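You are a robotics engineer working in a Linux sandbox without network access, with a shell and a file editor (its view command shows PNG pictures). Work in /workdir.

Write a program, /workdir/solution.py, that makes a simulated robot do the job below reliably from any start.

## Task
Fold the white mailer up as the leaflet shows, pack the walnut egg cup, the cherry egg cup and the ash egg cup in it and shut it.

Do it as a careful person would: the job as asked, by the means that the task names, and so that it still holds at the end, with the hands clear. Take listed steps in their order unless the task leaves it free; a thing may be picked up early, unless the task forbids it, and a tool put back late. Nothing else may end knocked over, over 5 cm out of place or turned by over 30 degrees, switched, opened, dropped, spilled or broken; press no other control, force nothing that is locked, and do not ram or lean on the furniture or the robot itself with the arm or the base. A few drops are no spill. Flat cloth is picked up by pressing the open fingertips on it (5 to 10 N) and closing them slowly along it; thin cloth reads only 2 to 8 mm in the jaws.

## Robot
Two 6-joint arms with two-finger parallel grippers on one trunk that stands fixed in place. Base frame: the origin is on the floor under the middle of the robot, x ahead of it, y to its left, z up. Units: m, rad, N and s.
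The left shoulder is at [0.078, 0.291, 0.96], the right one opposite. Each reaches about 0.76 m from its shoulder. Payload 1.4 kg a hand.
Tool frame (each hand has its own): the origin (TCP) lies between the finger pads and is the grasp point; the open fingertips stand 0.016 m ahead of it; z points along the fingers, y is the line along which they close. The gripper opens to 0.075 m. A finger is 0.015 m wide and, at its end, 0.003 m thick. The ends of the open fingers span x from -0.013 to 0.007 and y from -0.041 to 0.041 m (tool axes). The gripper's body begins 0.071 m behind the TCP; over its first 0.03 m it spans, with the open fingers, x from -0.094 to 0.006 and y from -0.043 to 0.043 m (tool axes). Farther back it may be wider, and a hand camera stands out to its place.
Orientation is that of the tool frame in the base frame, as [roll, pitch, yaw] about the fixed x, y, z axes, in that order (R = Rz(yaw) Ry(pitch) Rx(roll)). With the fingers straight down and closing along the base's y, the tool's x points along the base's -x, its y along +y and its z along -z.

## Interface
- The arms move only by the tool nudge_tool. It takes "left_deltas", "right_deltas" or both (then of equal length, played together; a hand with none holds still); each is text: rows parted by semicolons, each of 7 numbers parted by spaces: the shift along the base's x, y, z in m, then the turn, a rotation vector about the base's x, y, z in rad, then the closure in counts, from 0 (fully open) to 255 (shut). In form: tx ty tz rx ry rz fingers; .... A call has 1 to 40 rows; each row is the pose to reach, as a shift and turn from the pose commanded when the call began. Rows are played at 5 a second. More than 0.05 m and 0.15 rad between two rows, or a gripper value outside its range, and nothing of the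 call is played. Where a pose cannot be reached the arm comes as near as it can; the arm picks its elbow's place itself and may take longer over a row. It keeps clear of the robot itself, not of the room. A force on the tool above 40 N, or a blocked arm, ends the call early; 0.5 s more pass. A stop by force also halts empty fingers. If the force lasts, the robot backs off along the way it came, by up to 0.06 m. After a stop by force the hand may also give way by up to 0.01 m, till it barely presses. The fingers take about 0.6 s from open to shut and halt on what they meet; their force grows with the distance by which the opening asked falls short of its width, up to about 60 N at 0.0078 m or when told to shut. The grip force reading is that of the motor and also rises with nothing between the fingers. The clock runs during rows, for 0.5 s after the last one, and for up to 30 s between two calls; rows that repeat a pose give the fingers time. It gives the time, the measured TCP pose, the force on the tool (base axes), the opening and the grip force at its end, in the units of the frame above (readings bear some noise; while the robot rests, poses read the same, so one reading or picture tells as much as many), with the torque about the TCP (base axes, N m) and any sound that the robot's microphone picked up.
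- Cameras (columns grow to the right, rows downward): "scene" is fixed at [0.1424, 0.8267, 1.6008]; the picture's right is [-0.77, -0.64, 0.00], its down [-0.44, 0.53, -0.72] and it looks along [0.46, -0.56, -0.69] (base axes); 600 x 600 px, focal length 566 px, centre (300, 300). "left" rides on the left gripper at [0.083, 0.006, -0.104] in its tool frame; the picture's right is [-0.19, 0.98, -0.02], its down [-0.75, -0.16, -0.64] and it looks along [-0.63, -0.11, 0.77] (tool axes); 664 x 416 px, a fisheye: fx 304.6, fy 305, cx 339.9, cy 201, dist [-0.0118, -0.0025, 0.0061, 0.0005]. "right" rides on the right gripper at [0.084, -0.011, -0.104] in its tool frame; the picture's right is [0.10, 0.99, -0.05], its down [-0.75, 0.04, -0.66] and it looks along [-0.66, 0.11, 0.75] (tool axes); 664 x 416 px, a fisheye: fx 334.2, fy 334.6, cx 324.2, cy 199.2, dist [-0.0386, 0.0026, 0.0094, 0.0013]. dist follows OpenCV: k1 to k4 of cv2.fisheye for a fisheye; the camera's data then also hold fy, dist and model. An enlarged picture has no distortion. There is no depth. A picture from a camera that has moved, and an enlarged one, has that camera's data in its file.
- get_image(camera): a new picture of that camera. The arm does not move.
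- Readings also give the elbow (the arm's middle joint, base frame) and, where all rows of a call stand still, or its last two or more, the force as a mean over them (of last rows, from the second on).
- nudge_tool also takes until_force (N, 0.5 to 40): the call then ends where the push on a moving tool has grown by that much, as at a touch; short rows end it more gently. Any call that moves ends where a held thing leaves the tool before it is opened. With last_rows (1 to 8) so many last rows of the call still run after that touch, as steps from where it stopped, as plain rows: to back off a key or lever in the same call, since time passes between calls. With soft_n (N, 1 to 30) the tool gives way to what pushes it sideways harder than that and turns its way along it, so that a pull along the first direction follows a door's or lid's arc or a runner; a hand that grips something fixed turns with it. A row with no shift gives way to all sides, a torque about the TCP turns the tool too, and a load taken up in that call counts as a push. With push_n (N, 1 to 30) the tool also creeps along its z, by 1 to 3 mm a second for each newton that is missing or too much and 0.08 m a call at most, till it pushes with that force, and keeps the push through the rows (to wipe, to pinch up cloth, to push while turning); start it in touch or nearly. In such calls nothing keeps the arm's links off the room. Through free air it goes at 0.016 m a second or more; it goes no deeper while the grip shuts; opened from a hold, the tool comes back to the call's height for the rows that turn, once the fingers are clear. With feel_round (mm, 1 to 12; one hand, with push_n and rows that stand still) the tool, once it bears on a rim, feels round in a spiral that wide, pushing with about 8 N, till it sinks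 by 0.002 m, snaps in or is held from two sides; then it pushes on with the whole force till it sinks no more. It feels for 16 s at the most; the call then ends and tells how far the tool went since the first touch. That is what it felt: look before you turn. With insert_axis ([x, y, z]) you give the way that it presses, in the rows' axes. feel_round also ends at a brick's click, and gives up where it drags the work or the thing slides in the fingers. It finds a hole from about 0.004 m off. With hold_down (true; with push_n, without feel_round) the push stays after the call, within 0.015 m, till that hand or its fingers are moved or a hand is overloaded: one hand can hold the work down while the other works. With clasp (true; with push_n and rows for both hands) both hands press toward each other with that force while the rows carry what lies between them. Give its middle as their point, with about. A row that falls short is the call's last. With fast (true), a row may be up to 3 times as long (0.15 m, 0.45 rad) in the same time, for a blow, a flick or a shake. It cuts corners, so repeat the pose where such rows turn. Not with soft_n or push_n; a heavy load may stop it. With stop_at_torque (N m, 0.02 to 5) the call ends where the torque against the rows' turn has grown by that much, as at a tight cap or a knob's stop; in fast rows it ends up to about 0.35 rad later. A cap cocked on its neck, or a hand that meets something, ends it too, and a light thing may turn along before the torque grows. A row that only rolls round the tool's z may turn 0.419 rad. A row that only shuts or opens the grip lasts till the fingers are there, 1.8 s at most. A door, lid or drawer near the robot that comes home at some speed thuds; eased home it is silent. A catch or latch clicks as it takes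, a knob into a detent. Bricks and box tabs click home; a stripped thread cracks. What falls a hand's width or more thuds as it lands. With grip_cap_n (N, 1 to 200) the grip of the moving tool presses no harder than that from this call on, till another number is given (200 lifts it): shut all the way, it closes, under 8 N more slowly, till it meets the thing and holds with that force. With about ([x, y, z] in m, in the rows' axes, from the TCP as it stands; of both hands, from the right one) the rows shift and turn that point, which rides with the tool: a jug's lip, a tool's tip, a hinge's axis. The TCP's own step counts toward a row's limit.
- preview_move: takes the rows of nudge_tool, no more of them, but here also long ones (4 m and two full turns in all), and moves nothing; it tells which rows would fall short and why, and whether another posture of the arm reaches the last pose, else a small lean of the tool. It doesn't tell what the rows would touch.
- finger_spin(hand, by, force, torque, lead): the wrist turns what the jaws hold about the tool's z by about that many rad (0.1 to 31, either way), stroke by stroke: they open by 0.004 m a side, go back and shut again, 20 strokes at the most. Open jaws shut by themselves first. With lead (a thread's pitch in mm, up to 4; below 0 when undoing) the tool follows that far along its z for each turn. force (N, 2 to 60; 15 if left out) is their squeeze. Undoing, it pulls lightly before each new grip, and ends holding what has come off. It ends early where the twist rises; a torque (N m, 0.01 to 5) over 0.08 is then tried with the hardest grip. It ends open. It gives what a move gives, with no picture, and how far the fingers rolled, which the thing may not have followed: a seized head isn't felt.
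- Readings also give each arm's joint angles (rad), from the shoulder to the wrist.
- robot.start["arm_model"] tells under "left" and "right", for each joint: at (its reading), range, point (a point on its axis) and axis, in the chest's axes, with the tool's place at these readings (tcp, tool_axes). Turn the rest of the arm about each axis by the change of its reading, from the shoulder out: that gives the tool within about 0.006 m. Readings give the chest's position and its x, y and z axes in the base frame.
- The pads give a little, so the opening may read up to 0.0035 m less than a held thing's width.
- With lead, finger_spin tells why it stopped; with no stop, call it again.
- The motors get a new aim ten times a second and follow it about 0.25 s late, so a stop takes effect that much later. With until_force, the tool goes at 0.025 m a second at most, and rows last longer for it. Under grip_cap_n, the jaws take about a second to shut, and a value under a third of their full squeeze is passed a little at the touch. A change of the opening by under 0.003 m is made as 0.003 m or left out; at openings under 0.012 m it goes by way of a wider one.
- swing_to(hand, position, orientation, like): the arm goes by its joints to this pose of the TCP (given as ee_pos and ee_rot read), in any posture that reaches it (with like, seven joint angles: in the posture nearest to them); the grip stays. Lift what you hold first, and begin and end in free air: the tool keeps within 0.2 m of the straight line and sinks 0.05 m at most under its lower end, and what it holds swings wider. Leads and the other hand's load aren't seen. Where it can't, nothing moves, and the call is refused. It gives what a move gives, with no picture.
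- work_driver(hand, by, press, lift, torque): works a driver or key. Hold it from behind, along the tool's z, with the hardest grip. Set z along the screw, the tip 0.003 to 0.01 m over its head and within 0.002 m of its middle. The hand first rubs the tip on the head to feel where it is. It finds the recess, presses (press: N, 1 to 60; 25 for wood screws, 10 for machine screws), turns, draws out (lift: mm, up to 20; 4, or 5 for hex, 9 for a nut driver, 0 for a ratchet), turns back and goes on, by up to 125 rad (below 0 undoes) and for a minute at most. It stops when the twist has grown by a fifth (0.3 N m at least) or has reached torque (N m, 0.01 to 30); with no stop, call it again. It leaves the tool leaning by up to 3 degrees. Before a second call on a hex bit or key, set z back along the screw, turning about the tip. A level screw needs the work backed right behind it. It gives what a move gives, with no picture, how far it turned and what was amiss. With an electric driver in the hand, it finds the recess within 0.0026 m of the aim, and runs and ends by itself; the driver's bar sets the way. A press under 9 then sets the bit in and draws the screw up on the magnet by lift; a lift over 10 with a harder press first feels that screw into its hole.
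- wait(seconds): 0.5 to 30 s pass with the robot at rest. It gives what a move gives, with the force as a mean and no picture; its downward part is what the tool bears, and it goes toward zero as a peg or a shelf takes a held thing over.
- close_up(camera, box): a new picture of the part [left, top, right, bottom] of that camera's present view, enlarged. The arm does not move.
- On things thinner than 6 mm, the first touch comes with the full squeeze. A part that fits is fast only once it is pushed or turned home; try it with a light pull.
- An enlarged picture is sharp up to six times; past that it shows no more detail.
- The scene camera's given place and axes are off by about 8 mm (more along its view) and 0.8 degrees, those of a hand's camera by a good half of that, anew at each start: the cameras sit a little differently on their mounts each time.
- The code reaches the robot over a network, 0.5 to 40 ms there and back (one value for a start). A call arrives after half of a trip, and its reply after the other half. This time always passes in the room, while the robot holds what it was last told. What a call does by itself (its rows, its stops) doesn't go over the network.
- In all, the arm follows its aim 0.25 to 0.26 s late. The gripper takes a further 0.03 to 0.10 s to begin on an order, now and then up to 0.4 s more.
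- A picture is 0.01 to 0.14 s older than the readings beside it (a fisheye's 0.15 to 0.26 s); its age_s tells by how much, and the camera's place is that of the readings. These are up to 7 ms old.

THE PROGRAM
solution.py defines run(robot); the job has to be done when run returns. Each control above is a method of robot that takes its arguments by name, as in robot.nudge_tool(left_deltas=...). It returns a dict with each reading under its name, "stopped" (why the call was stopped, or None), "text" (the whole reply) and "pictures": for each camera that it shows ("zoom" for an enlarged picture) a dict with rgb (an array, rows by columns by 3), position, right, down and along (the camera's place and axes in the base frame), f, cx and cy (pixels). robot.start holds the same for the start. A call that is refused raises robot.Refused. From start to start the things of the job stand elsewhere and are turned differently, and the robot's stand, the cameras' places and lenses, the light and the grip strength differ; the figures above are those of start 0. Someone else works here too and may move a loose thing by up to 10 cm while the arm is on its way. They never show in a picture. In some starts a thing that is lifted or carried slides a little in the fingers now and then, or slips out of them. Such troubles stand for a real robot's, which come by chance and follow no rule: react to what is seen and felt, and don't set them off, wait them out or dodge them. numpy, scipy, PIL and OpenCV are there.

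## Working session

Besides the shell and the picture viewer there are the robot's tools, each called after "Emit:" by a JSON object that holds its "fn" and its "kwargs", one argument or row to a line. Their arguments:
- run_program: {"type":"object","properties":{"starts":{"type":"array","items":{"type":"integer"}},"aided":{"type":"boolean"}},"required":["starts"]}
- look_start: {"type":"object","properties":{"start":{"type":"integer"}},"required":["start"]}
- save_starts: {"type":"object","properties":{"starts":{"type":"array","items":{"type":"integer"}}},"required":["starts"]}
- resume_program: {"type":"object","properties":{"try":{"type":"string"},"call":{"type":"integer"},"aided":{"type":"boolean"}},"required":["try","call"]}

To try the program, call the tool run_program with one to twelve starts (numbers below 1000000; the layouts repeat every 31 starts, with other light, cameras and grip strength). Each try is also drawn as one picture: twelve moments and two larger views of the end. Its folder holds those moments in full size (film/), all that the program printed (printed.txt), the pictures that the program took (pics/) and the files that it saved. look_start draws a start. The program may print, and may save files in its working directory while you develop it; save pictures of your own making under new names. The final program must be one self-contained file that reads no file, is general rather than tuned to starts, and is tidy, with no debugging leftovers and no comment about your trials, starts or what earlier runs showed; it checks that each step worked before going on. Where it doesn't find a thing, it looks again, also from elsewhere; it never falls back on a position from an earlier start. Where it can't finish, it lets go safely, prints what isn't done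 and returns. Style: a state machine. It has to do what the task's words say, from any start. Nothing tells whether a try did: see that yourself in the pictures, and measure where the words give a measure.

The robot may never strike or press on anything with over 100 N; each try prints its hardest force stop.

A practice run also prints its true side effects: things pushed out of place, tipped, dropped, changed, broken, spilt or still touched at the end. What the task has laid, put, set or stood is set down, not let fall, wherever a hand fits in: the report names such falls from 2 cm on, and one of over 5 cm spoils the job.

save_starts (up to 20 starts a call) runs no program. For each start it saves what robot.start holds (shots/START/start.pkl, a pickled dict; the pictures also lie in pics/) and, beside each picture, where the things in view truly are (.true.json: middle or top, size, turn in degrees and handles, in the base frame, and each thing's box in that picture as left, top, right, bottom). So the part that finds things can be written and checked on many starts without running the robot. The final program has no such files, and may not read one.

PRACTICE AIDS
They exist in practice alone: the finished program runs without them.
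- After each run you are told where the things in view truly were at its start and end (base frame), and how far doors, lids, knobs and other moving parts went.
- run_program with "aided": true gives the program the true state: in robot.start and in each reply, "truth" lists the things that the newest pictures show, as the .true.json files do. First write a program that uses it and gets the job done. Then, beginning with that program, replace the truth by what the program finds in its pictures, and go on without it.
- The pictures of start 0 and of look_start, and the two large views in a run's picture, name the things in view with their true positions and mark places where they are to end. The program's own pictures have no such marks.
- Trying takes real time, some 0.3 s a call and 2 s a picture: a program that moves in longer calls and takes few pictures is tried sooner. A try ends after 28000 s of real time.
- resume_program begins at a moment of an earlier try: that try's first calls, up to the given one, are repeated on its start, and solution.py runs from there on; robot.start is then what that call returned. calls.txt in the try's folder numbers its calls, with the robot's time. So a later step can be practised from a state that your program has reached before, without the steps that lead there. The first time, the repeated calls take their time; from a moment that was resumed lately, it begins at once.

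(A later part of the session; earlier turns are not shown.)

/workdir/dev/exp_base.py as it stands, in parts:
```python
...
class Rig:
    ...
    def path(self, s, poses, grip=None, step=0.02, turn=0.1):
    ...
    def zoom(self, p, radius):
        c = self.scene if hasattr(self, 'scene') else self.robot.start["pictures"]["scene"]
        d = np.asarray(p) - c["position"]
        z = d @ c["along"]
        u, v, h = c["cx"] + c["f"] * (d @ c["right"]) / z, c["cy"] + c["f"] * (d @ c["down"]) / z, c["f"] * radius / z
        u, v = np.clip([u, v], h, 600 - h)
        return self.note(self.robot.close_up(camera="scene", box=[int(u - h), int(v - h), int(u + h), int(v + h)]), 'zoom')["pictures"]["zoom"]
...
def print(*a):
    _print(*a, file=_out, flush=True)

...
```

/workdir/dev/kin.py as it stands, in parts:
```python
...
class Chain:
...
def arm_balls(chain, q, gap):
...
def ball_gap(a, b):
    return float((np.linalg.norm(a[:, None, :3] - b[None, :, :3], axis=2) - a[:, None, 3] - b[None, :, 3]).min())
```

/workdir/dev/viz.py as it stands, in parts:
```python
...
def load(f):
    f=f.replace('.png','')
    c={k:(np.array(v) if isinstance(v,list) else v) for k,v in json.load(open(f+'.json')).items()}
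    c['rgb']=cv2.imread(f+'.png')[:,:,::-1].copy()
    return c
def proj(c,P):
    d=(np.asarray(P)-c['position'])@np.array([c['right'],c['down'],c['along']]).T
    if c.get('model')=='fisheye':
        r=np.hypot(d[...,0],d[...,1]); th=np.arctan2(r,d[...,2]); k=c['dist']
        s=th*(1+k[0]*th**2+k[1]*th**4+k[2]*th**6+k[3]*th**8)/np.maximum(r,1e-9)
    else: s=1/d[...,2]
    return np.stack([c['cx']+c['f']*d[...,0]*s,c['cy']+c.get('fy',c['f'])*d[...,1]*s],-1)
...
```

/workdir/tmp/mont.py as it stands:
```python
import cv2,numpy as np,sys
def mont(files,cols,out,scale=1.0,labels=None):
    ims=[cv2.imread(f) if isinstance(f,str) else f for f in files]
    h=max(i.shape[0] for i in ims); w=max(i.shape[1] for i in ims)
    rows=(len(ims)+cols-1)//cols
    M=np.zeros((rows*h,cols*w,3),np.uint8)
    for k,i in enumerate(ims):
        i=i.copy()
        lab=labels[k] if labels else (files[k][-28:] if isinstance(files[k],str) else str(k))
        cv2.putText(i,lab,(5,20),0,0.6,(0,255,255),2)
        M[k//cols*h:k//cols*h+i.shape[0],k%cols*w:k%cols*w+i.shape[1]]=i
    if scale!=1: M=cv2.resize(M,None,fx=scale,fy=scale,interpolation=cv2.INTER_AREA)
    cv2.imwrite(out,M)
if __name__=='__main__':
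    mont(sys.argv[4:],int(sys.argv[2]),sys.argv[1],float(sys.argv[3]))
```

View /workdir/tmp/m.png

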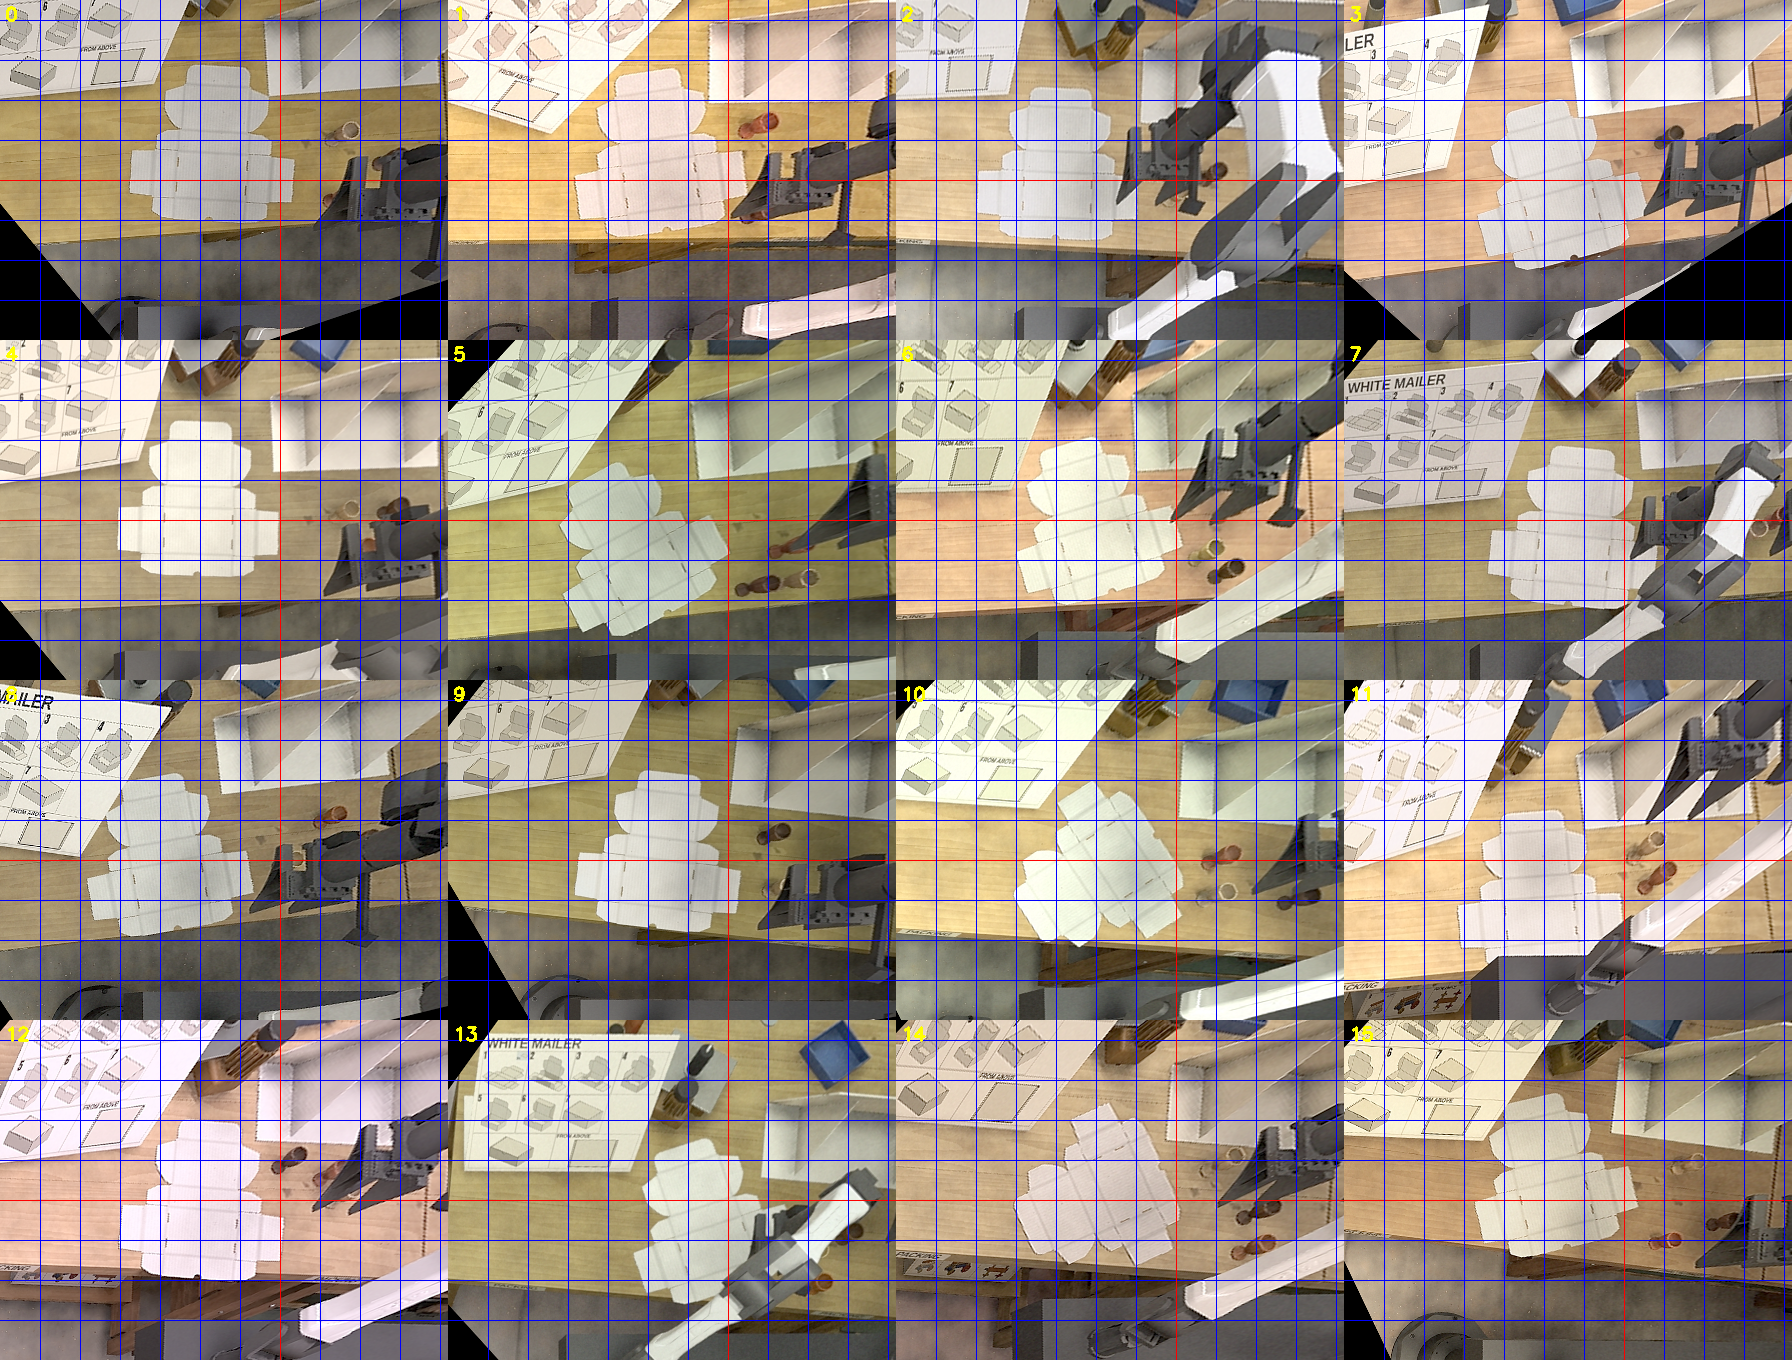

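```bash
cd /workdir && ls . dev tmp runs && cat dev/kin.py
```

```text
.:
dev
last.sh
mk.sh
pics
runs
shots
solution.py
start0
tmp

dev:
e1.py
e2.py
e3.py
e4.py
e5.py
exp_base.py
kin.py
viz.py

runs:
002_start0
003_start0
004_start0
005_start7
006_start7
007_start7
008_start7
009_start7
010_start7
011_start9
012_start9
013_start0

tmp:
fitk.py
m.png
mont.py
texts.py
import numpy as np
from scipy.spatial.transform import Rotation as Rot


def rotvec(v):
    v = np.asarray(v, float)
    a = np.sqrt(v @ v)
    if a < 1e-12:
        return np.eye(3)
    x, y, z = v / a
    k = np.array([[0, -z, y], [z, 0, -x], [-y, x, 0]])
    return np.eye(3) + np.sin(a) * k + (1 - np.cos(a)) * k @ k


def logrot(r):
    return Rot.from_matrix(r).as_rotvec()


def pose(p=(0, 0, 0), r=None):
    t = np.eye(4)
    t[:3, 3] = p
    if r is not None:
        t[:3, :3] = r
    return t


def unit(v):
    v = np.asarray(v, float)
    return v / np.linalg.norm(v)


def axes_zy(z, y):
    z = unit(z)
    x = unit(np.cross(y, z))
    return np.column_stack([x, np.cross(z, x), z])


def axes_zx(z, x):
    z = unit(z)
    y = unit(np.cross(z, x))
    return np.column_stack([np.cross(y, z), y, z])


class Chain:
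    JOINTS = [0, 1, 3, 4, 5, 6]

    def __init__(self, start, side):
        m = start["arm_model"][side]
        chest = pose(start["chest position"], np.array(start["chest axes"]).T)
        j = self.JOINTS
        self.at = np.array(m["at"])[j]
        self.limits = np.array(m["range"])[j]
        self.points = np.array(m["point"])[j] @ chest[:3, :3].T + chest[:3, 3]
        self.axes = np.array([unit(a) for a in np.array(m["axis"])[j] @ chest[:3, :3].T])
        self.tool = chest @ pose(m["tcp"], Rot.from_matrix(np.array(m["tool_axes"]).T).as_matrix())

    def forward(self, q):
        t = np.eye(4)
        points, axes = [], []
        for p, a, d in zip(self.points, self.axes, q - self.at):
            points.append(t[:3, :3] @ p + t[:3, 3])
            axes.append(t[:3, :3] @ a)
            r = rotvec(a * d)
            t = t @ pose(p - r @ p, r)
        t = t @ self.tool
        points, axes = np.array(points), np.array(axes)
        jac = np.vstack([np.cross(axes, t[:3, 3] - points).T, axes.T])
        return t, jac, points

    def inverse(self, goal, q, margin=0.03, steps=40):
        q = np.array(q, float)
        w = np.array([1, 1, 1, .2, .2, .2])
        for _ in range(steps):
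            t, jac, _ = self.forward(q)
            e = np.r_[goal[:3, 3] - t[:3, 3], logrot(goal[:3, :3] @ t[:3, :3].T)] * w
            if e @ e < 1e-9:
                break
            jw = jac * w[:, None]
            step = np.linalg.solve(jw.T @ jw + 1e-4 * np.eye(6), jw.T @ e)
            q = np.clip(q + step * min(1, 0.4 / np.abs(step).max()), self.limits[:, 0] + margin, self.limits[:, 1] - margin)
        return q, float(np.sqrt(e @ e))


def hand_balls(gap):
    """Balls (x, y, z, radius; tool frame, mm) that cover a hand whose jaws stand gap mm apart."""
    balls = [(-44.5, 0, z, 32) for z in (-110, -135, -160, -185)]
    balls += [(x, y, -83, 14) for x in (-84, -57, -30, -4) for y in (-32, 0, 32)]
    balls += [(-84, 0, -102, 16), (85, 0, -120, 20)] + [(x, 0, -122, 11) for x in (0, 20, 40, 60)]
    for x, z, r in ((3, 13, 2), (-3, 13, 2), (3, 3, 2.5), (-12, 3, 2.5), (2, -10, 4), (-10, -10, 4), (-22, -10, 4),
                    (0, -24, 6.5), (-16, -24, 6.5), (-31, -24, 6.5), (-3, -40, 10), (-22, -40, 10), (-42, -40, 10),
                    (-6, -60, 13), (-32, -60, 13), (-58, -58, 13), (-82, -63, 13)):
        balls += [(x, s * (gap / 2 + r - 0.5), z, r) for s in (-1, 1)]
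    return np.array(balls, float)


def arm_balls(chain, q, gap):
    t, jac, p = chain.forward(q)
    axes = jac[3:].T
    hand = hand_balls(gap) / 1000
    hand[:, :3] = hand[:, :3] @ t[:3, :3].T + t[:3, 3]
    wrist = t[:3, :3] @ [-0.0445, 0, -0.166] + t[:3, 3]
    out = unit(p[4] - wrist)
    bend = p[2] + 0.06 * rotvec(-1.33 * axes[2]) @ unit(p[3] - p[2])
    rest = [[*(p[1] + s * (p[2] - p[1])), 0.042] for s in np.linspace(0.2, 1, 6)]
    rest += [[*(bend + s * (p[3] - bend)), 0.037] for s in np.linspace(0, 0.86, 7)]
    rest += [[*p[3], 0.043], [*(wrist + 0.066 * out), 0.041], [*((wrist + p[3]) / 2 + 0.045 * out), 0.036]]
    return np.vstack([hand, rest])


def ball_gap(a, b):
    return float((np.linalg.norm(a[:, None, :3] - b[None, :, :3], axis=2) - a[:, None, 3] - b[None, :, 3]).min())
```

```bash
cd /workdir && cat dev/exp_base.py && cat dev/viz.py && cat mk.sh && cat dev/e5.py
```

```text
import pickle, time
np.set_printoptions(precision=4, suppress=True, linewidth=200)
DOWN = np.diag([-1., 1, -1])

def between(a, b, s):
    return pose(a[:3, 3] + s * (b[:3, 3] - a[:3, 3]), rotvec(s * logrot(b[:3, :3] @ a[:3, :3].T)) @ a[:3, :3])

class Rig:
    def __init__(self, robot):
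        self.robot = robot
        self.r = robot.start
        self.cmd = {s: self.read(s) for s in ("left", "right")}
        self.grip = {"left": 0, "right": 0}
        self.log = []
        self.truth = {}
        self.note(robot.start, 'start')
    def note(self, r, kind):
        if "left_ee_pos" in r:
            self.r = r
        for t in r.get("truth", []) or []:
            self.truth[t["name"].replace("white mailer ", "")] = t
        self.log.append((kind, {k: v for k, v in r.items() if k != "pictures"}, {s: self.cmd[s].copy() for s in self.cmd}))
        return r
    def read(self, s):
        return pose(self.r[s + "_ee_pos"], Rot.from_euler("xyz", self.r[s + "_ee_rot"]).as_matrix())
    def play(self, rows, **kw):
        n = max(len(v) for v in rows.values())
        for i in range(0, n, 40):
            args = {}
            last = {}
            for s, v in rows.items():
                v = (v + [v[-1]] * n)[:n][i:i + 40]
                c = self.cmd[s]
                args[s + "_deltas"] = ";".join(" ".join(f"{x:.5f}" for x in [*(t[:3, 3] - c[:3, 3]), *logrot(t[:3, :3] @ c[:3, :3].T)]) + f" {int(g)}" for t, g in v)
                last[s] = v[-1]
            r = self.robot.nudge_tool(**args, **kw)
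            self.r = r
            for s in last:
                self.cmd[s], self.grip[s] = last[s]
                if r["stopped"] or s + " hand out of reach" in r["text"]:
                    self.cmd[s] = self.read(s)
                    print("RESYNC", [l[-130:] for l in r["text"].split("\n") if "reach" in l])
            self.note(r, 'nudge')
            if r["stopped"]:
                print("STOPPED", r["stopped"])
                break
        return r
    def path(self, s, poses, grip=None, step=0.02, turn=0.1):
        out = []
        c = self.cmd[s]
        g = self.grip[s] if grip is None else grip
        for t in poses:
            n = int(np.ceil(max(np.linalg.norm(t[:3, 3] - c[:3, 3]) / step, np.linalg.norm(logrot(t[:3, :3] @ c[:3, :3].T)) / turn, 1)))
            out += [(between(c, t, (i + 1) / n), g) for i in range(n)]
            c = t
        return out
    def go(self, s, *poses, grip=None, step=0.02, turn=0.1, **kw):
        return self.play({s: self.path(s, poses, grip, step, turn)}, **kw)
    def swing(self, s, t, **kw):
        r = self.robot.swing_to(hand=s, position=t[:3, 3].tolist(), orientation=Rot.from_matrix(t[:3, :3]).as_euler("xyz").tolist(), **kw)
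        self.cmd[s] = t
        return self.note(r, 'swing')
    def image(self, cam):
        return self.note(self.robot.get_image(camera=cam), 'image')["pictures"][cam]
    def zoom(self, p, radius):
        c = self.scene if hasattr(self, 'scene') else self.robot.start["pictures"]["scene"]
        d = np.asarray(p) - c["position"]
        z = d @ c["along"]
        u, v, h = c["cx"] + c["f"] * (d @ c["right"]) / z, c["cy"] + c["f"] * (d @ c["down"]) / z, c["f"] * radius / z
        u, v = np.clip([u, v], h, 600 - h)
        return self.note(self.robot.close_up(camera="scene", box=[int(u - h), int(v - h), int(u + h), int(v + h)]), 'zoom')["pictures"]["zoom"]
    def show(self, s, tag=""):
        t = self.read(s); c = self.cmd[s]
        print(f"[{len(self.log)-1}] {tag} {s} p={t[:3,3]} err={(t[:3,3]-c[:3,3])*1000} rot={np.degrees(logrot(t[:3,:3]@c[:3,:3].T)).round(1)} F={self.r[s+'_contact_force']} T={self.r[s+'_ft_torque']} o={self.r[s+'_opening']}")
    def angles(self):
        tr = {t["name"].replace("white mailer ", ""): t for t in self.log[-1][1].get("truth", [])}
        m = tr.get("white mailer")
        print("   truth", m and (m["centre"], m["yaw"], m["tilt"]), " ".join("".join(w[0] for w in n.split()) + f"={t['now']:.0f}" for n, t in tr.items() if "now" in t))
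    def save(self):
        pickle.dump(self.log, open("log.pkl", "wb"))

def run(robot):
    rig = Rig(robot)
    try:
        experiment(rig)
    finally:
        rig.save()

def mailer(g):
    m = g.truth["white mailer"]
    return pose(np.array(m["centre"]) - [0, 0, 0.001], rotvec([0, 0, np.radians(m["yaw"])]))

def tip(M, p, z, x):
    R = M[:3, :3] @ axes_zx(z, x)
    return pose(M[:3, :3] @ (np.array(p) / 1000) + M[:3, 3] - R[:, 2] * 0.016, R)

_out = open("out.txt", "w")
_print = print
def print(*a):
    _print(*a, file=_out, flush=True)

KP = np.array([80, 80, 80, 10, 10, 10.])
def force(g, s, t, f, at=0.016):
    c = Chain(g.log[0][1], s) if not hasattr(g, 'chain') else g.chain[s]
    q, e = c.inverse(t, np.array(g.r[s + "_joint angles"])[c.JOINTS], 0.0)
    if e > 0.002: print("UNREACHABLE", s, e, q)
    J = c.forward(q)[1]
    f = np.asarray(f, float)
    return c.forward(q + J.T @ np.r_[f, np.cross(t[:3, 2] * at, f)] / KP)[0]

def brief(g, s, M, tag=""):
    t = g.read(s)
    p = (np.linalg.inv(M) @ t @ [0, 0, 0.016, 1])[:3] * 1000
    tr = {t["name"].replace("white mailer ", ""): t for t in g.log[-1][1].get("truth", [])}
    m = tr.get("white mailer")
    d = ((np.linalg.inv(M) @ [*m["centre"], 1])[:3] * 1000).round(0) if m else None
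    snd = [l for l in g.r["text"].split("\n") if "sound" in l or "heard" in l or "click" in l]
    print(f"[{len(g.log)-1}] {tag} {s[0]} tip={p.round(1)} F={(M[:3,:3].T@g.r[s+'_contact_force']).round(0)} box={d},{m and m['yaw']},{m and m['tilt']} " + " ".join("".join(w[0] for w in n.split()) + f"={t['now']:.0f}" for n, t in tr.items() if abs(t.get("now", 0)) > 0.5), *snd)

def tipo(M, p, z, x, off=(0, 0, 16)):
    R = M[:3, :3] @ axes_zx(z, x)
    return pose(M[:3, :3] @ (np.array(p) / 1000) + M[:3, 3] - R @ np.array(off) / 1000, R)
import sys,json,pickle,glob,cv2,numpy as np
sys.path.insert(0,'/workdir/tmp'); sys.path.insert(0,'/workdir/dev')
from mont import mont
from kin import *
np.set_printoptions(precision=4,suppress=True,linewidth=200)
def load(f):
    f=f.replace('.png','')
    c={k:(np.array(v) if isinstance(v,list) else v) for k,v in json.load(open(f+'.json')).items()}
    c['rgb']=cv2.imread(f+'.png')[:,:,::-1].copy()
    return c
def proj(c,P):
    d=(np.asarray(P)-c['position'])@np.array([c['right'],c['down'],c['along']]).T
    if c.get('model')=='fisheye':
        r=np.hypot(d[...,0],d[...,1]); th=np.arctan2(r,d[...,2]); k=c['dist']
        s=th*(1+k[0]*th**2+k[1]*th**4+k[2]*th**6+k[3]*th**8)/np.maximum(r,1e-9)
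    else: s=1/d[...,2]
    return np.stack([c['cx']+c['f']*d[...,0]*s,c['cy']+c.get('fy',c['f'])*d[...,1]*s],-1)
def rect(c,o,u,v,ur,vr,res,grid=10,gamma=1):
    U,V=np.meshgrid(np.arange(ur[0],ur[1],res),np.arange(vr[0],vr[1],res))
    p=(proj(c,o+U[...,None]*u/1000+V[...,None]*v/1000)-0.5).astype(np.float32)
    im=cv2.remap(c['rgb'][:,:,::-1].copy(),p[...,0],p[...,1],cv2.INTER_CUBIC)
    im=(255*(im/255.)**gamma).astype(np.uint8)
    if grid:
        ov=im.copy()
        for a in range(int(np.ceil(ur[0]/grid))*grid,int(ur[1]),grid):
            x=int(round((a-ur[0])/res)); cv2.line(ov,(x,0),(x,9999),(255,0,0) if a%(5*grid) else (0,0,255),1)
        for a in range(int(np.ceil(vr[0]/grid))*grid,int(vr[1]),grid):
            x=int(round((a-vr[0])/res)); cv2.line(ov,(0,x),(9999,x),(255,0,0) if a%(5*grid) else (0,0,255),1)
        im=cv2.addWeighted(im,.7,ov,.3,0)
        for a in range(int(np.ceil(ur[0]/grid/2))*grid*2,int(ur[1]),grid*2): cv2.putText(im,str(a),(int((a-ur[0])/res)-10,12),0,0.4,(0,255,0),1)
        for a in range(int(np.ceil(vr[0]/grid/2))*grid*2,int(vr[1]),grid*2): cv2.putText(im,str(a),(0,int((a-vr[0])/res)+4),0,0.4,(0,255,0),1)
    return im
def tcp(r,s): return pose(r[s+'_ee_pos'],Rot.from_euler('xyz',r[s+'_ee_rot']).as_matrix())
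#!/bin/bash
cd /workdir; cat dev/kin.py dev/exp_base.py "$@" > solution.py
def experiment(g):
    M = mailer(g)
    zl, xl = [0.3, 0, -1], [-1, 0, 0]
    g.go("left", tip(M, (0, 45, 120), zl, xl), grip=255)
    g.image("left")
    g.go("left", tip(M, (0, 45, 15), zl, xl))
    g.go("left", tip(M, (0, 45, 0), zl, xl), force(g, "left", tip(M, (0, 45, 0), zl, xl), [0, 0, -6]), step=0.005)
    g.go("left", force(g, "left", tip(M, (0, -5, 0), zl, xl), [-4, 0, -6]), step=0.005)
    brief(g, "left", M)
    g.go("left", tip(M, (0, -5, 20), zl, xl), step=0.01)
    brief(g, "left", M)
    M = mailer(g)
    g.go("left", tip(M, (-45, -10, 15), zl, xl))
    g.go("left", tip(M, (-45, -10, 0), zl, xl), force(g, "left", tip(M, (-45, -10, 0), zl, xl), [0, 0, -15]), step=0.005)
    M = mailer(g)
    def P(a, r, grip, step=0.005, da=0, show=True):
        A = rotvec([-np.radians(a), 0, 0]); B = rotvec([-np.radians(a + da), 0, 0])
        p = np.array([40, -58.6, 1]) + A @ [0, -r, 0]
        g.go("right", tipo(M, p, B @ [-0.5, 1, 0], [1, 0, 0]), step=step, grip=grip, turn=0.07)
        if show: brief(g, "right", M, f"{a} {grip}")
    P(60, 140, 100, 0.02, da=0, show=0); P(0, 75, 100, 0.02, da=45); P(0, 42, 100, da=40)
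    g.image("right")
    P(20, 40, 190, da=20)
    for a in (45, 70, 90, 110, 125):
        P(a, 40, 235)
        if a in (90, 125): g.image("right")
        P(a - 20, 40, 60, da=10)
        g.note(g.robot.wait(seconds=3), 'wait'); brief(g, "right", M)
    P(70, 90, 60, da=20)
    g.note(g.robot.wait(seconds=20), 'wait'); brief(g, "left", M)
    g.zoom(M[:3, 3], 0.2)
```

View /workdir/start0/pics/000_scene.png

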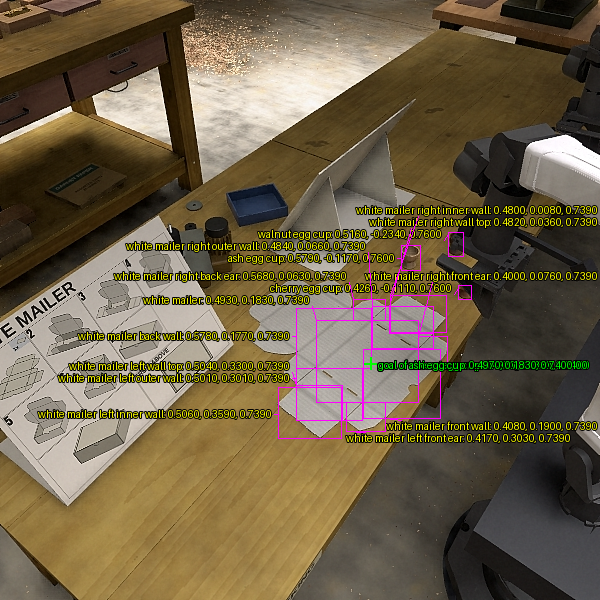

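```bash
cd /workdir && ls runs/002_start0/pics runs/004_start0/pics runs/013_start0/pics | head -80; cat runs/013_start0/out.txt | cut -c1-200; python3 - <<'E'
import json
t=json.load(open('shots/0/pics/000_scene.true.json')) if __import__('os').path.exists('shots/0/pics/000_scene.true.json') else None
import glob; print(glob.glob('shots/0/*')+glob.glob('shots/0/pics/*'))
if t:
    for x in (t if isinstance(t,list) else t.get('things',t)): print(x)
E
```

```text
runs/002_start0/pics:
000_left.json
000_left.png
000_right.json
000_right.png
000_scene.json
000_scene.png
002_scene.json
002_scene.png
003_zoom.json
003_zoom.png
004_zoom.json
004_zoom.png
005_zoom.json
005_zoom.png
006_zoom.json
006_zoom.png
007_zoom.json
007_zoom.png
008_zoom.json
008_zoom.png
009_left.json
009_left.png

runs/004_start0/pics:
000_left.json
000_left.png
000_right.json
000_right.png
000_scene.json
000_scene.png
002_scene.json
002_scene.png
003_zoom.json
003_zoom.png
004_zoom.json
004_zoom.png
005_zoom.json
005_zoom.png
006_zoom.json
006_zoom.png
007_zoom.json
007_zoom.png
008_zoom.json
008_zoom.png
009_zoom.json
009_zoom.png
010_zoom.json
010_zoom.png
013_zoom.json
013_zoom.png
014_zoom.json
014_zoom.png
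016_zoom.json
016_zoom.png
017_zoom.json
017_zoom.png
020_zoom.json
020_zoom.png
021_zoom.json
021_zoom.png
023_zoom.json
023_zoom.png
024_zoom.json
024_zoom.png
027_zoom.json
027_zoom.png
028_zoom.json
028_zoom.png
030_zoom.json
030_zoom.png
031_zoom.json
031_zoom.png
033_zoom.json
033_zoom.png
034_zoom.json
034_zoom.png
035_scene.json
035_scene.png

[5]  l tip=[-1.1 -8.6  0.3] F=[0. 5. 5.] box=[ -1. -40.   1.],-94.0,0 
[6]  l tip=[-1.  -8.5 15.6] F=[ 0. -1.  0.] box=[ -3. -46.   1.],-95.0,0 
RESYNC ["out of reach, approached as far as the arm can: row 7 (row 7: the arm would meet the robot's body; short by 0.011 m and 0.017 rad)"]
[10] 0 100 r tip=[  39.  -132.5   14.1] F=[1. 1. 2.] box=[0. 0. 1.],-95.0,0 
RESYNC ["out of reach, approached as far as the arm can: row 2 (row 2: the arm would meet the robot's body; short by 0.006 m and 0.017 rad)"]
[11] 0 100 r tip=[  39.6 -129.8   12.6] F=[-0.  0.  0.] box=[0. 0. 1.],-95.0,0 
[13] 20 190 r tip=[  38.7 -108.5   17. ] F=[ 1. -4.  3.] box=[-1.  3.  1.],-93.0,0 
RESYNC []
STOPPED stopped in row 3 (right hand): the held thing left the tool; the commanded pose is now the measured one
[14] 45 235 r tip=[ 37.4 -95.   37. ] F=[ 1. -0.  1.] box=[-5. 11.  1.],-91.0,0 fw=28 lfe=1 lbe=1
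[15] 25 60 r tip=[ 37.7 -93.8  21.7] F=[1. 1. 0.] box=[-5. 12.  1.],-90.0,0 fw=11 low=1 lfe=1 lbe=1
[16]  r tip=[ 37.7 -93.6  21.9] F=[1. 0. 0.] box=[-5. 12.  1.],-90.0,0 fw=11 low=1 lfe=1 lbe=1
RESYNC []
STOPPED stopped in row 5 (right hand): the held thing left the tool; the commanded pose is now the measured one
[17] 70 235 r tip=[ 30.7 -77.9  39.8] F=[-2.  0.  1.] box=[-10.  20.   2.],-91.0,0 rfe=1 fw=38 lfe=1 lbe=1
[18] 50 60 r tip=[ 38.1 -84.   32.3] F=[-1. -1.  0.] box=[-10.  20.   1.],-91.0,0 rfe=1 fw=19 lfe=1 lbe=1
[19]  r tip=[ 38.1 -84.1  32.2] F=[ 1. -0.  0.] box=[-10.  20.   1.],-91.0,0 rfe=1 fw=19 lfe=1 lbe=1
[20] 90 235 r tip=[ 37.6 -81.8  44.5] F=[ 3. -5.  0.] box=[-10.  22.   1.],-92.0,0 rfe=1 fw=36 lfe=1 lbe=1
[22] 70 60 r tip=[ 32.9 -89.7  40.1] F=[ 0. -4.  3.] box=[-9. 23.  1.],-92.0,0 rfe=1 fw=18 lfe=1 lbe=1
[23]  r tip=[ 33.  -89.6  40. ] F=[-0. -2.  2.] box=[-9. 23.  1.],-92.0,0 rfe=1 fw=18 lfe=1 lbe=1
RESYNC ["h, approached as far as the arm can: row 7 (row 7: the arm can't take that pose from this posture; short by 0.003 m and 0.052 rad)"]
[24] 110 235 r tip=[ 40.6 -71.9  49.5] F=[ 4. -5.  3.] box=[-9. 23.  1.],-92.0,0 rfe=1 fw=18 lfe=1 lbe=1
[25] 90 60 r tip=[ 35.2 -87.3  51.9] F=[  6. -11.   8.] box=[-9. 23.  1.],-92.0,0 rfe=1 fw=18 lbe=1 lfe=1 llw=1
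[26]  r tip=[ 35.2 -87.1  52.1] F=[  3. -11.   7.] box=[-9. 23.  1.],-92.0,0 rfe=1 fw=18 lbe=1 lfe=1 llw=1
RESYNC ["h, approached as far as the arm can: row 2 (row 2: the arm can't take that pose from this posture; short by 0.004 m and 0.052 rad)"]
[27] 125 235 r tip=[ 31.9 -63.3  46.7] F=[ 3. -7.  5.] box=[-9. 23.  1.],-92.0,0 rfe=1 fw=18 lbe=1 lfe=1
RESYNC ["h, approached as far as the arm can: row 1 (row 1: the arm can't take that pose from this posture; short by 0.004 m and 0.035 rad)"]
[29] 105 60 r tip=[ 32.  -80.4  56.4] F=[ 2. -9.  8.] box=[-9. 23.  1.],-92.0,0 rfe=1 fw=18 lbe=1 lfe=1 llw=1
[30]  r tip=[ 32.  -80.4  56.4] F=[  3. -10.   7.] box=[-9. 23.  1.],-92.0,0 rfe=1 fw=18 lbe=1 lfe=1 llw=1
[31] 70 60 r tip=[ 47.4 -74.6  49.4] F=[-1. -5.  1.] box=[-9. 23.  1.],-92.0,0 rfe=1 fw=18 lbe=1 lfe=1
[32]  l tip=[-55.5  22.3   5.1] F=[-1.  5. -1.] box=[-9. 23.  1.],-92.0,0 rfe=1 fw=18 lbe=1 lfe=1
['shots/0/start.pkl', 'shots/0/pics', 'shots/0/pics/000_scene.png', 'shots/0/pics/000_left.json', 'shots/0/pics/000_left.png', 'shots/0/pics/000_scene.json', 'shots/0/pics/000_scene.true.json', 'shots/0/pics/000_right.true.json', 'shots/0/pics/000_right.png', 'shots/0/pics/000_left.true.json', 'shots/0/pics/000_right.json']
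{'name': 'white mailer', 'centre': [0.493, 0.183, 0.739], 'size': [0.181, 0.117, 0.002], 'yaw': -94.0, 'tilt': 0, 'foot_top_z': [0.738, 0.74], 'box': [316, 320, 418, 402]}
{'name': 'walnut egg cup', 'centre': [0.516, -0.234, 0.76], 'size': [0.042, 0.04, 0.043], 'yaw': 70.0, 'tilt': 0, 'foot_top_z': [0.738, 0.781], 'box': [448, 232, 463, 256]}
{'name': 'white mailer inside', 'top': [0.497, 0.183, 0.74], 'size': [0.142, 0.091], 'yaw': -94.0}
{'name': 'cherry egg cup', 'centre': [0.426, -0.111, 0.76], 'size': [0.042, 0.04, 0.043], 'yaw': -14.0, 'tilt': 0, 'foot_top_z': [0.738, 0.781], 'box': [458, 285, 471, 299]}
{'name': 'ash egg cup', 'centre': [0.579, -0.117, 0.76], 'size': [0.042, 0.04, 0.043], 'yaw': -13.0, 'tilt': 0, 'foot_top_z': [0.738, 0.781], 'box': [401, 245, 420, 270]}
{'name': 'white mailer front wall', 'centre': [0.408, 0.19, 0.739], 'moves': 'turns', 'axis': [0.07, 1.0, 0.0], 'pivot': [0.434, 0.188, 0.739], 'now': 0.0, 'shut_open': [90.0, 0.0], 'box': [363, 349, 440, 418]}
{'name': 'white mailer right front ear', 'centre': [0.4, 0.076, 0.739], 'handles': [[0.403, 0.055, 0.739]], 'moves': 'turns', 'axis': [-1.0, 0.07, 0.0], 'pivot': [0.4, 0.102, 0.739], 'now': -0.0, 'shut_open': [90.0, 0.0], 'box': [418, 336, 447, 362]}
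{'name': 'white mailer left front ear', 'centre': [0.417, 0.303, 0.739], 'handles': [[0.423, 0.324, 0.739]], 'moves': 'turns', 'axis': [1.0, -0.07, 0.0], 'pivot': [0.413, 0.278, 0.739], 'now': -0.0, 'shut_open': [90.0, 0.0], 'box': [346, 402, 385, 431]}
{'name': 'white mailer right outer wall', 'centre': [0.484, 0.066, 0.739], 'moves': 'turns', 'axis': [-1.0, 0.07, 0.0], 'pivot': [0.486, 0.093, 0.739], 'now': 0.0, 'shut_open': [90.0, 0.0], 'box': [372, 306, 433, 348]}
{'name': 'white mailer right wall top', 'centre': [0.482, 0.036, 0.739], 'moves': 'turns', 'axis': [-1.0, 0.07, 0.0], 'pivot': [0.482, 0.039, 0.739], 'now': 0.0, 'shut_open': [90.0, 0.0], 'box': [389, 306, 433, 333]}
{'name': 'white mailer right inner wall', 'centre': [0.48, 0.008, 0.739], 'handles': [[0.478, -0.011, 0.739]], 'moves': 'turns', 'axis': [-1.0, 0.07, 0.0], 'pivot': [0.482, 0.034, 0.739], 'now': 0.0, 'shut_open': [90.0, 0.0], 'box': [390, 295, 446, 332]}
{'name': 'white mailer left outer wall', 'centre': [0.501, 0.301, 0.739], 'moves': 'turns', 'axis': [1.0, -0.07, 0.0], 'pivot': [0.499, 0.274, 0.739], 'now': 0.0, 'shut_open': [90.0, 0.0], 'box': [296, 368, 362, 420]}
{'name': 'white mailer left wall top', 'centre': [0.504, 0.33, 0.739], 'moves': 'turns', 'axis': [1.0, -0.07, 0.0], 'pivot': [0.503, 0.328, 0.739], 'now': 0.0, 'shut_open': [90.0, 0.0], 'box': [296, 385, 342, 420]}
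{'name': 'white mailer back wall', 'centre': [0.578, 0.177, 0.739], 'moves': 'turns', 'axis': [-0.07, -1.0, 0.0], 'pivot': [0.551, 0.179, 0.739], 'now': -0.0, 'shut_open': [90.0, 0.0], 'box': [296, 308, 371, 368]}
{'name': 'white mailer right back ear', 'centre': [0.568, 0.063, 0.739], 'handles': [[0.562, 0.043, 0.739]], 'moves': 'turns', 'axis': [-1.0, 0.07, 0.0], 'pivot': [0.572, 0.089, 0.739], 'now': 0.0, 'shut_open': [90.0, 0.0], 'box': [353, 299, 385, 320]}
{'name': 'white mailer left inner wall', 'centre': [0.506, 0.359, 0.739], 'handles': [[0.507, 0.378, 0.739]], 'moves': 'turns', 'axis': [1.0, -0.07, 0.0], 'pivot': [0.504, 0.333, 0.739], 'now': 0.0, 'shut_open': [90.0, 0.0], 'box': [278, 387, 341, 438]}
```

```bash
cd /workdir && cat > tmp/chk_balls.py <<'E'
import sys; sys.path.insert(0,'dev')
from viz import *
def ov(run,f,idx):
    log=pickle.load(open(f'runs/{run}/log.pkl','rb'))
    r=[l[1] for l in log[:idx+1] if 'left_joint angles' in l[1]][-1]
    c=load(f'runs/{run}/pics/{f}')
    im=c['rgb'][:,:,::-1].copy(); im=(255*(im/255.)**0.6).astype(np.uint8)
    bs={}
    for s in('left','right'):
        ch=Chain(log[0][1],s); q=np.array(r[s+'_joint angles'])[ch.JOINTS]
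        b=arm_balls(ch,q,r[s+'_opening']*1000); bs[s]=b
        for x in b:
            p=proj(c,x[:3]); d=(x[:3]-c['position'])@c['along']
            cv2.circle(im,(int(p[0]),int(p[1])),int(c['f']*x[3]/d),(0,255,0) if s=='left' else (0,0,255),1)
    print(run,idx,ball_gap(bs['left'],bs['right']))
    return im
a=ov('004_start0','035_scene',40); b=ov('004_start0','020_zoom',18); 
f=sorted(glob.glob('runs/013_start0/pics/*zoom.png'))[-1].split('/')[-1]
c=ov('013_start0',f,60)
ov('013_start0',f,25);ov('013_start0',f,20);ov('013_start0',f,17)
cv2.imwrite('tmp/m.png',np.hstack([cv2.resize(x,(600,600)) for x in (a,b,c)]))
E
python3 tmp/chk_balls.py
```

```text
004_start0 40 0.544510903597587
004_start0 18 0.538232968581737
013_start0 60 0.010841493176085638
013_start0 25 0.0035898267949284798
013_start0 20 0.0036304183332743142
013_start0 17 0.05241220291708649
```

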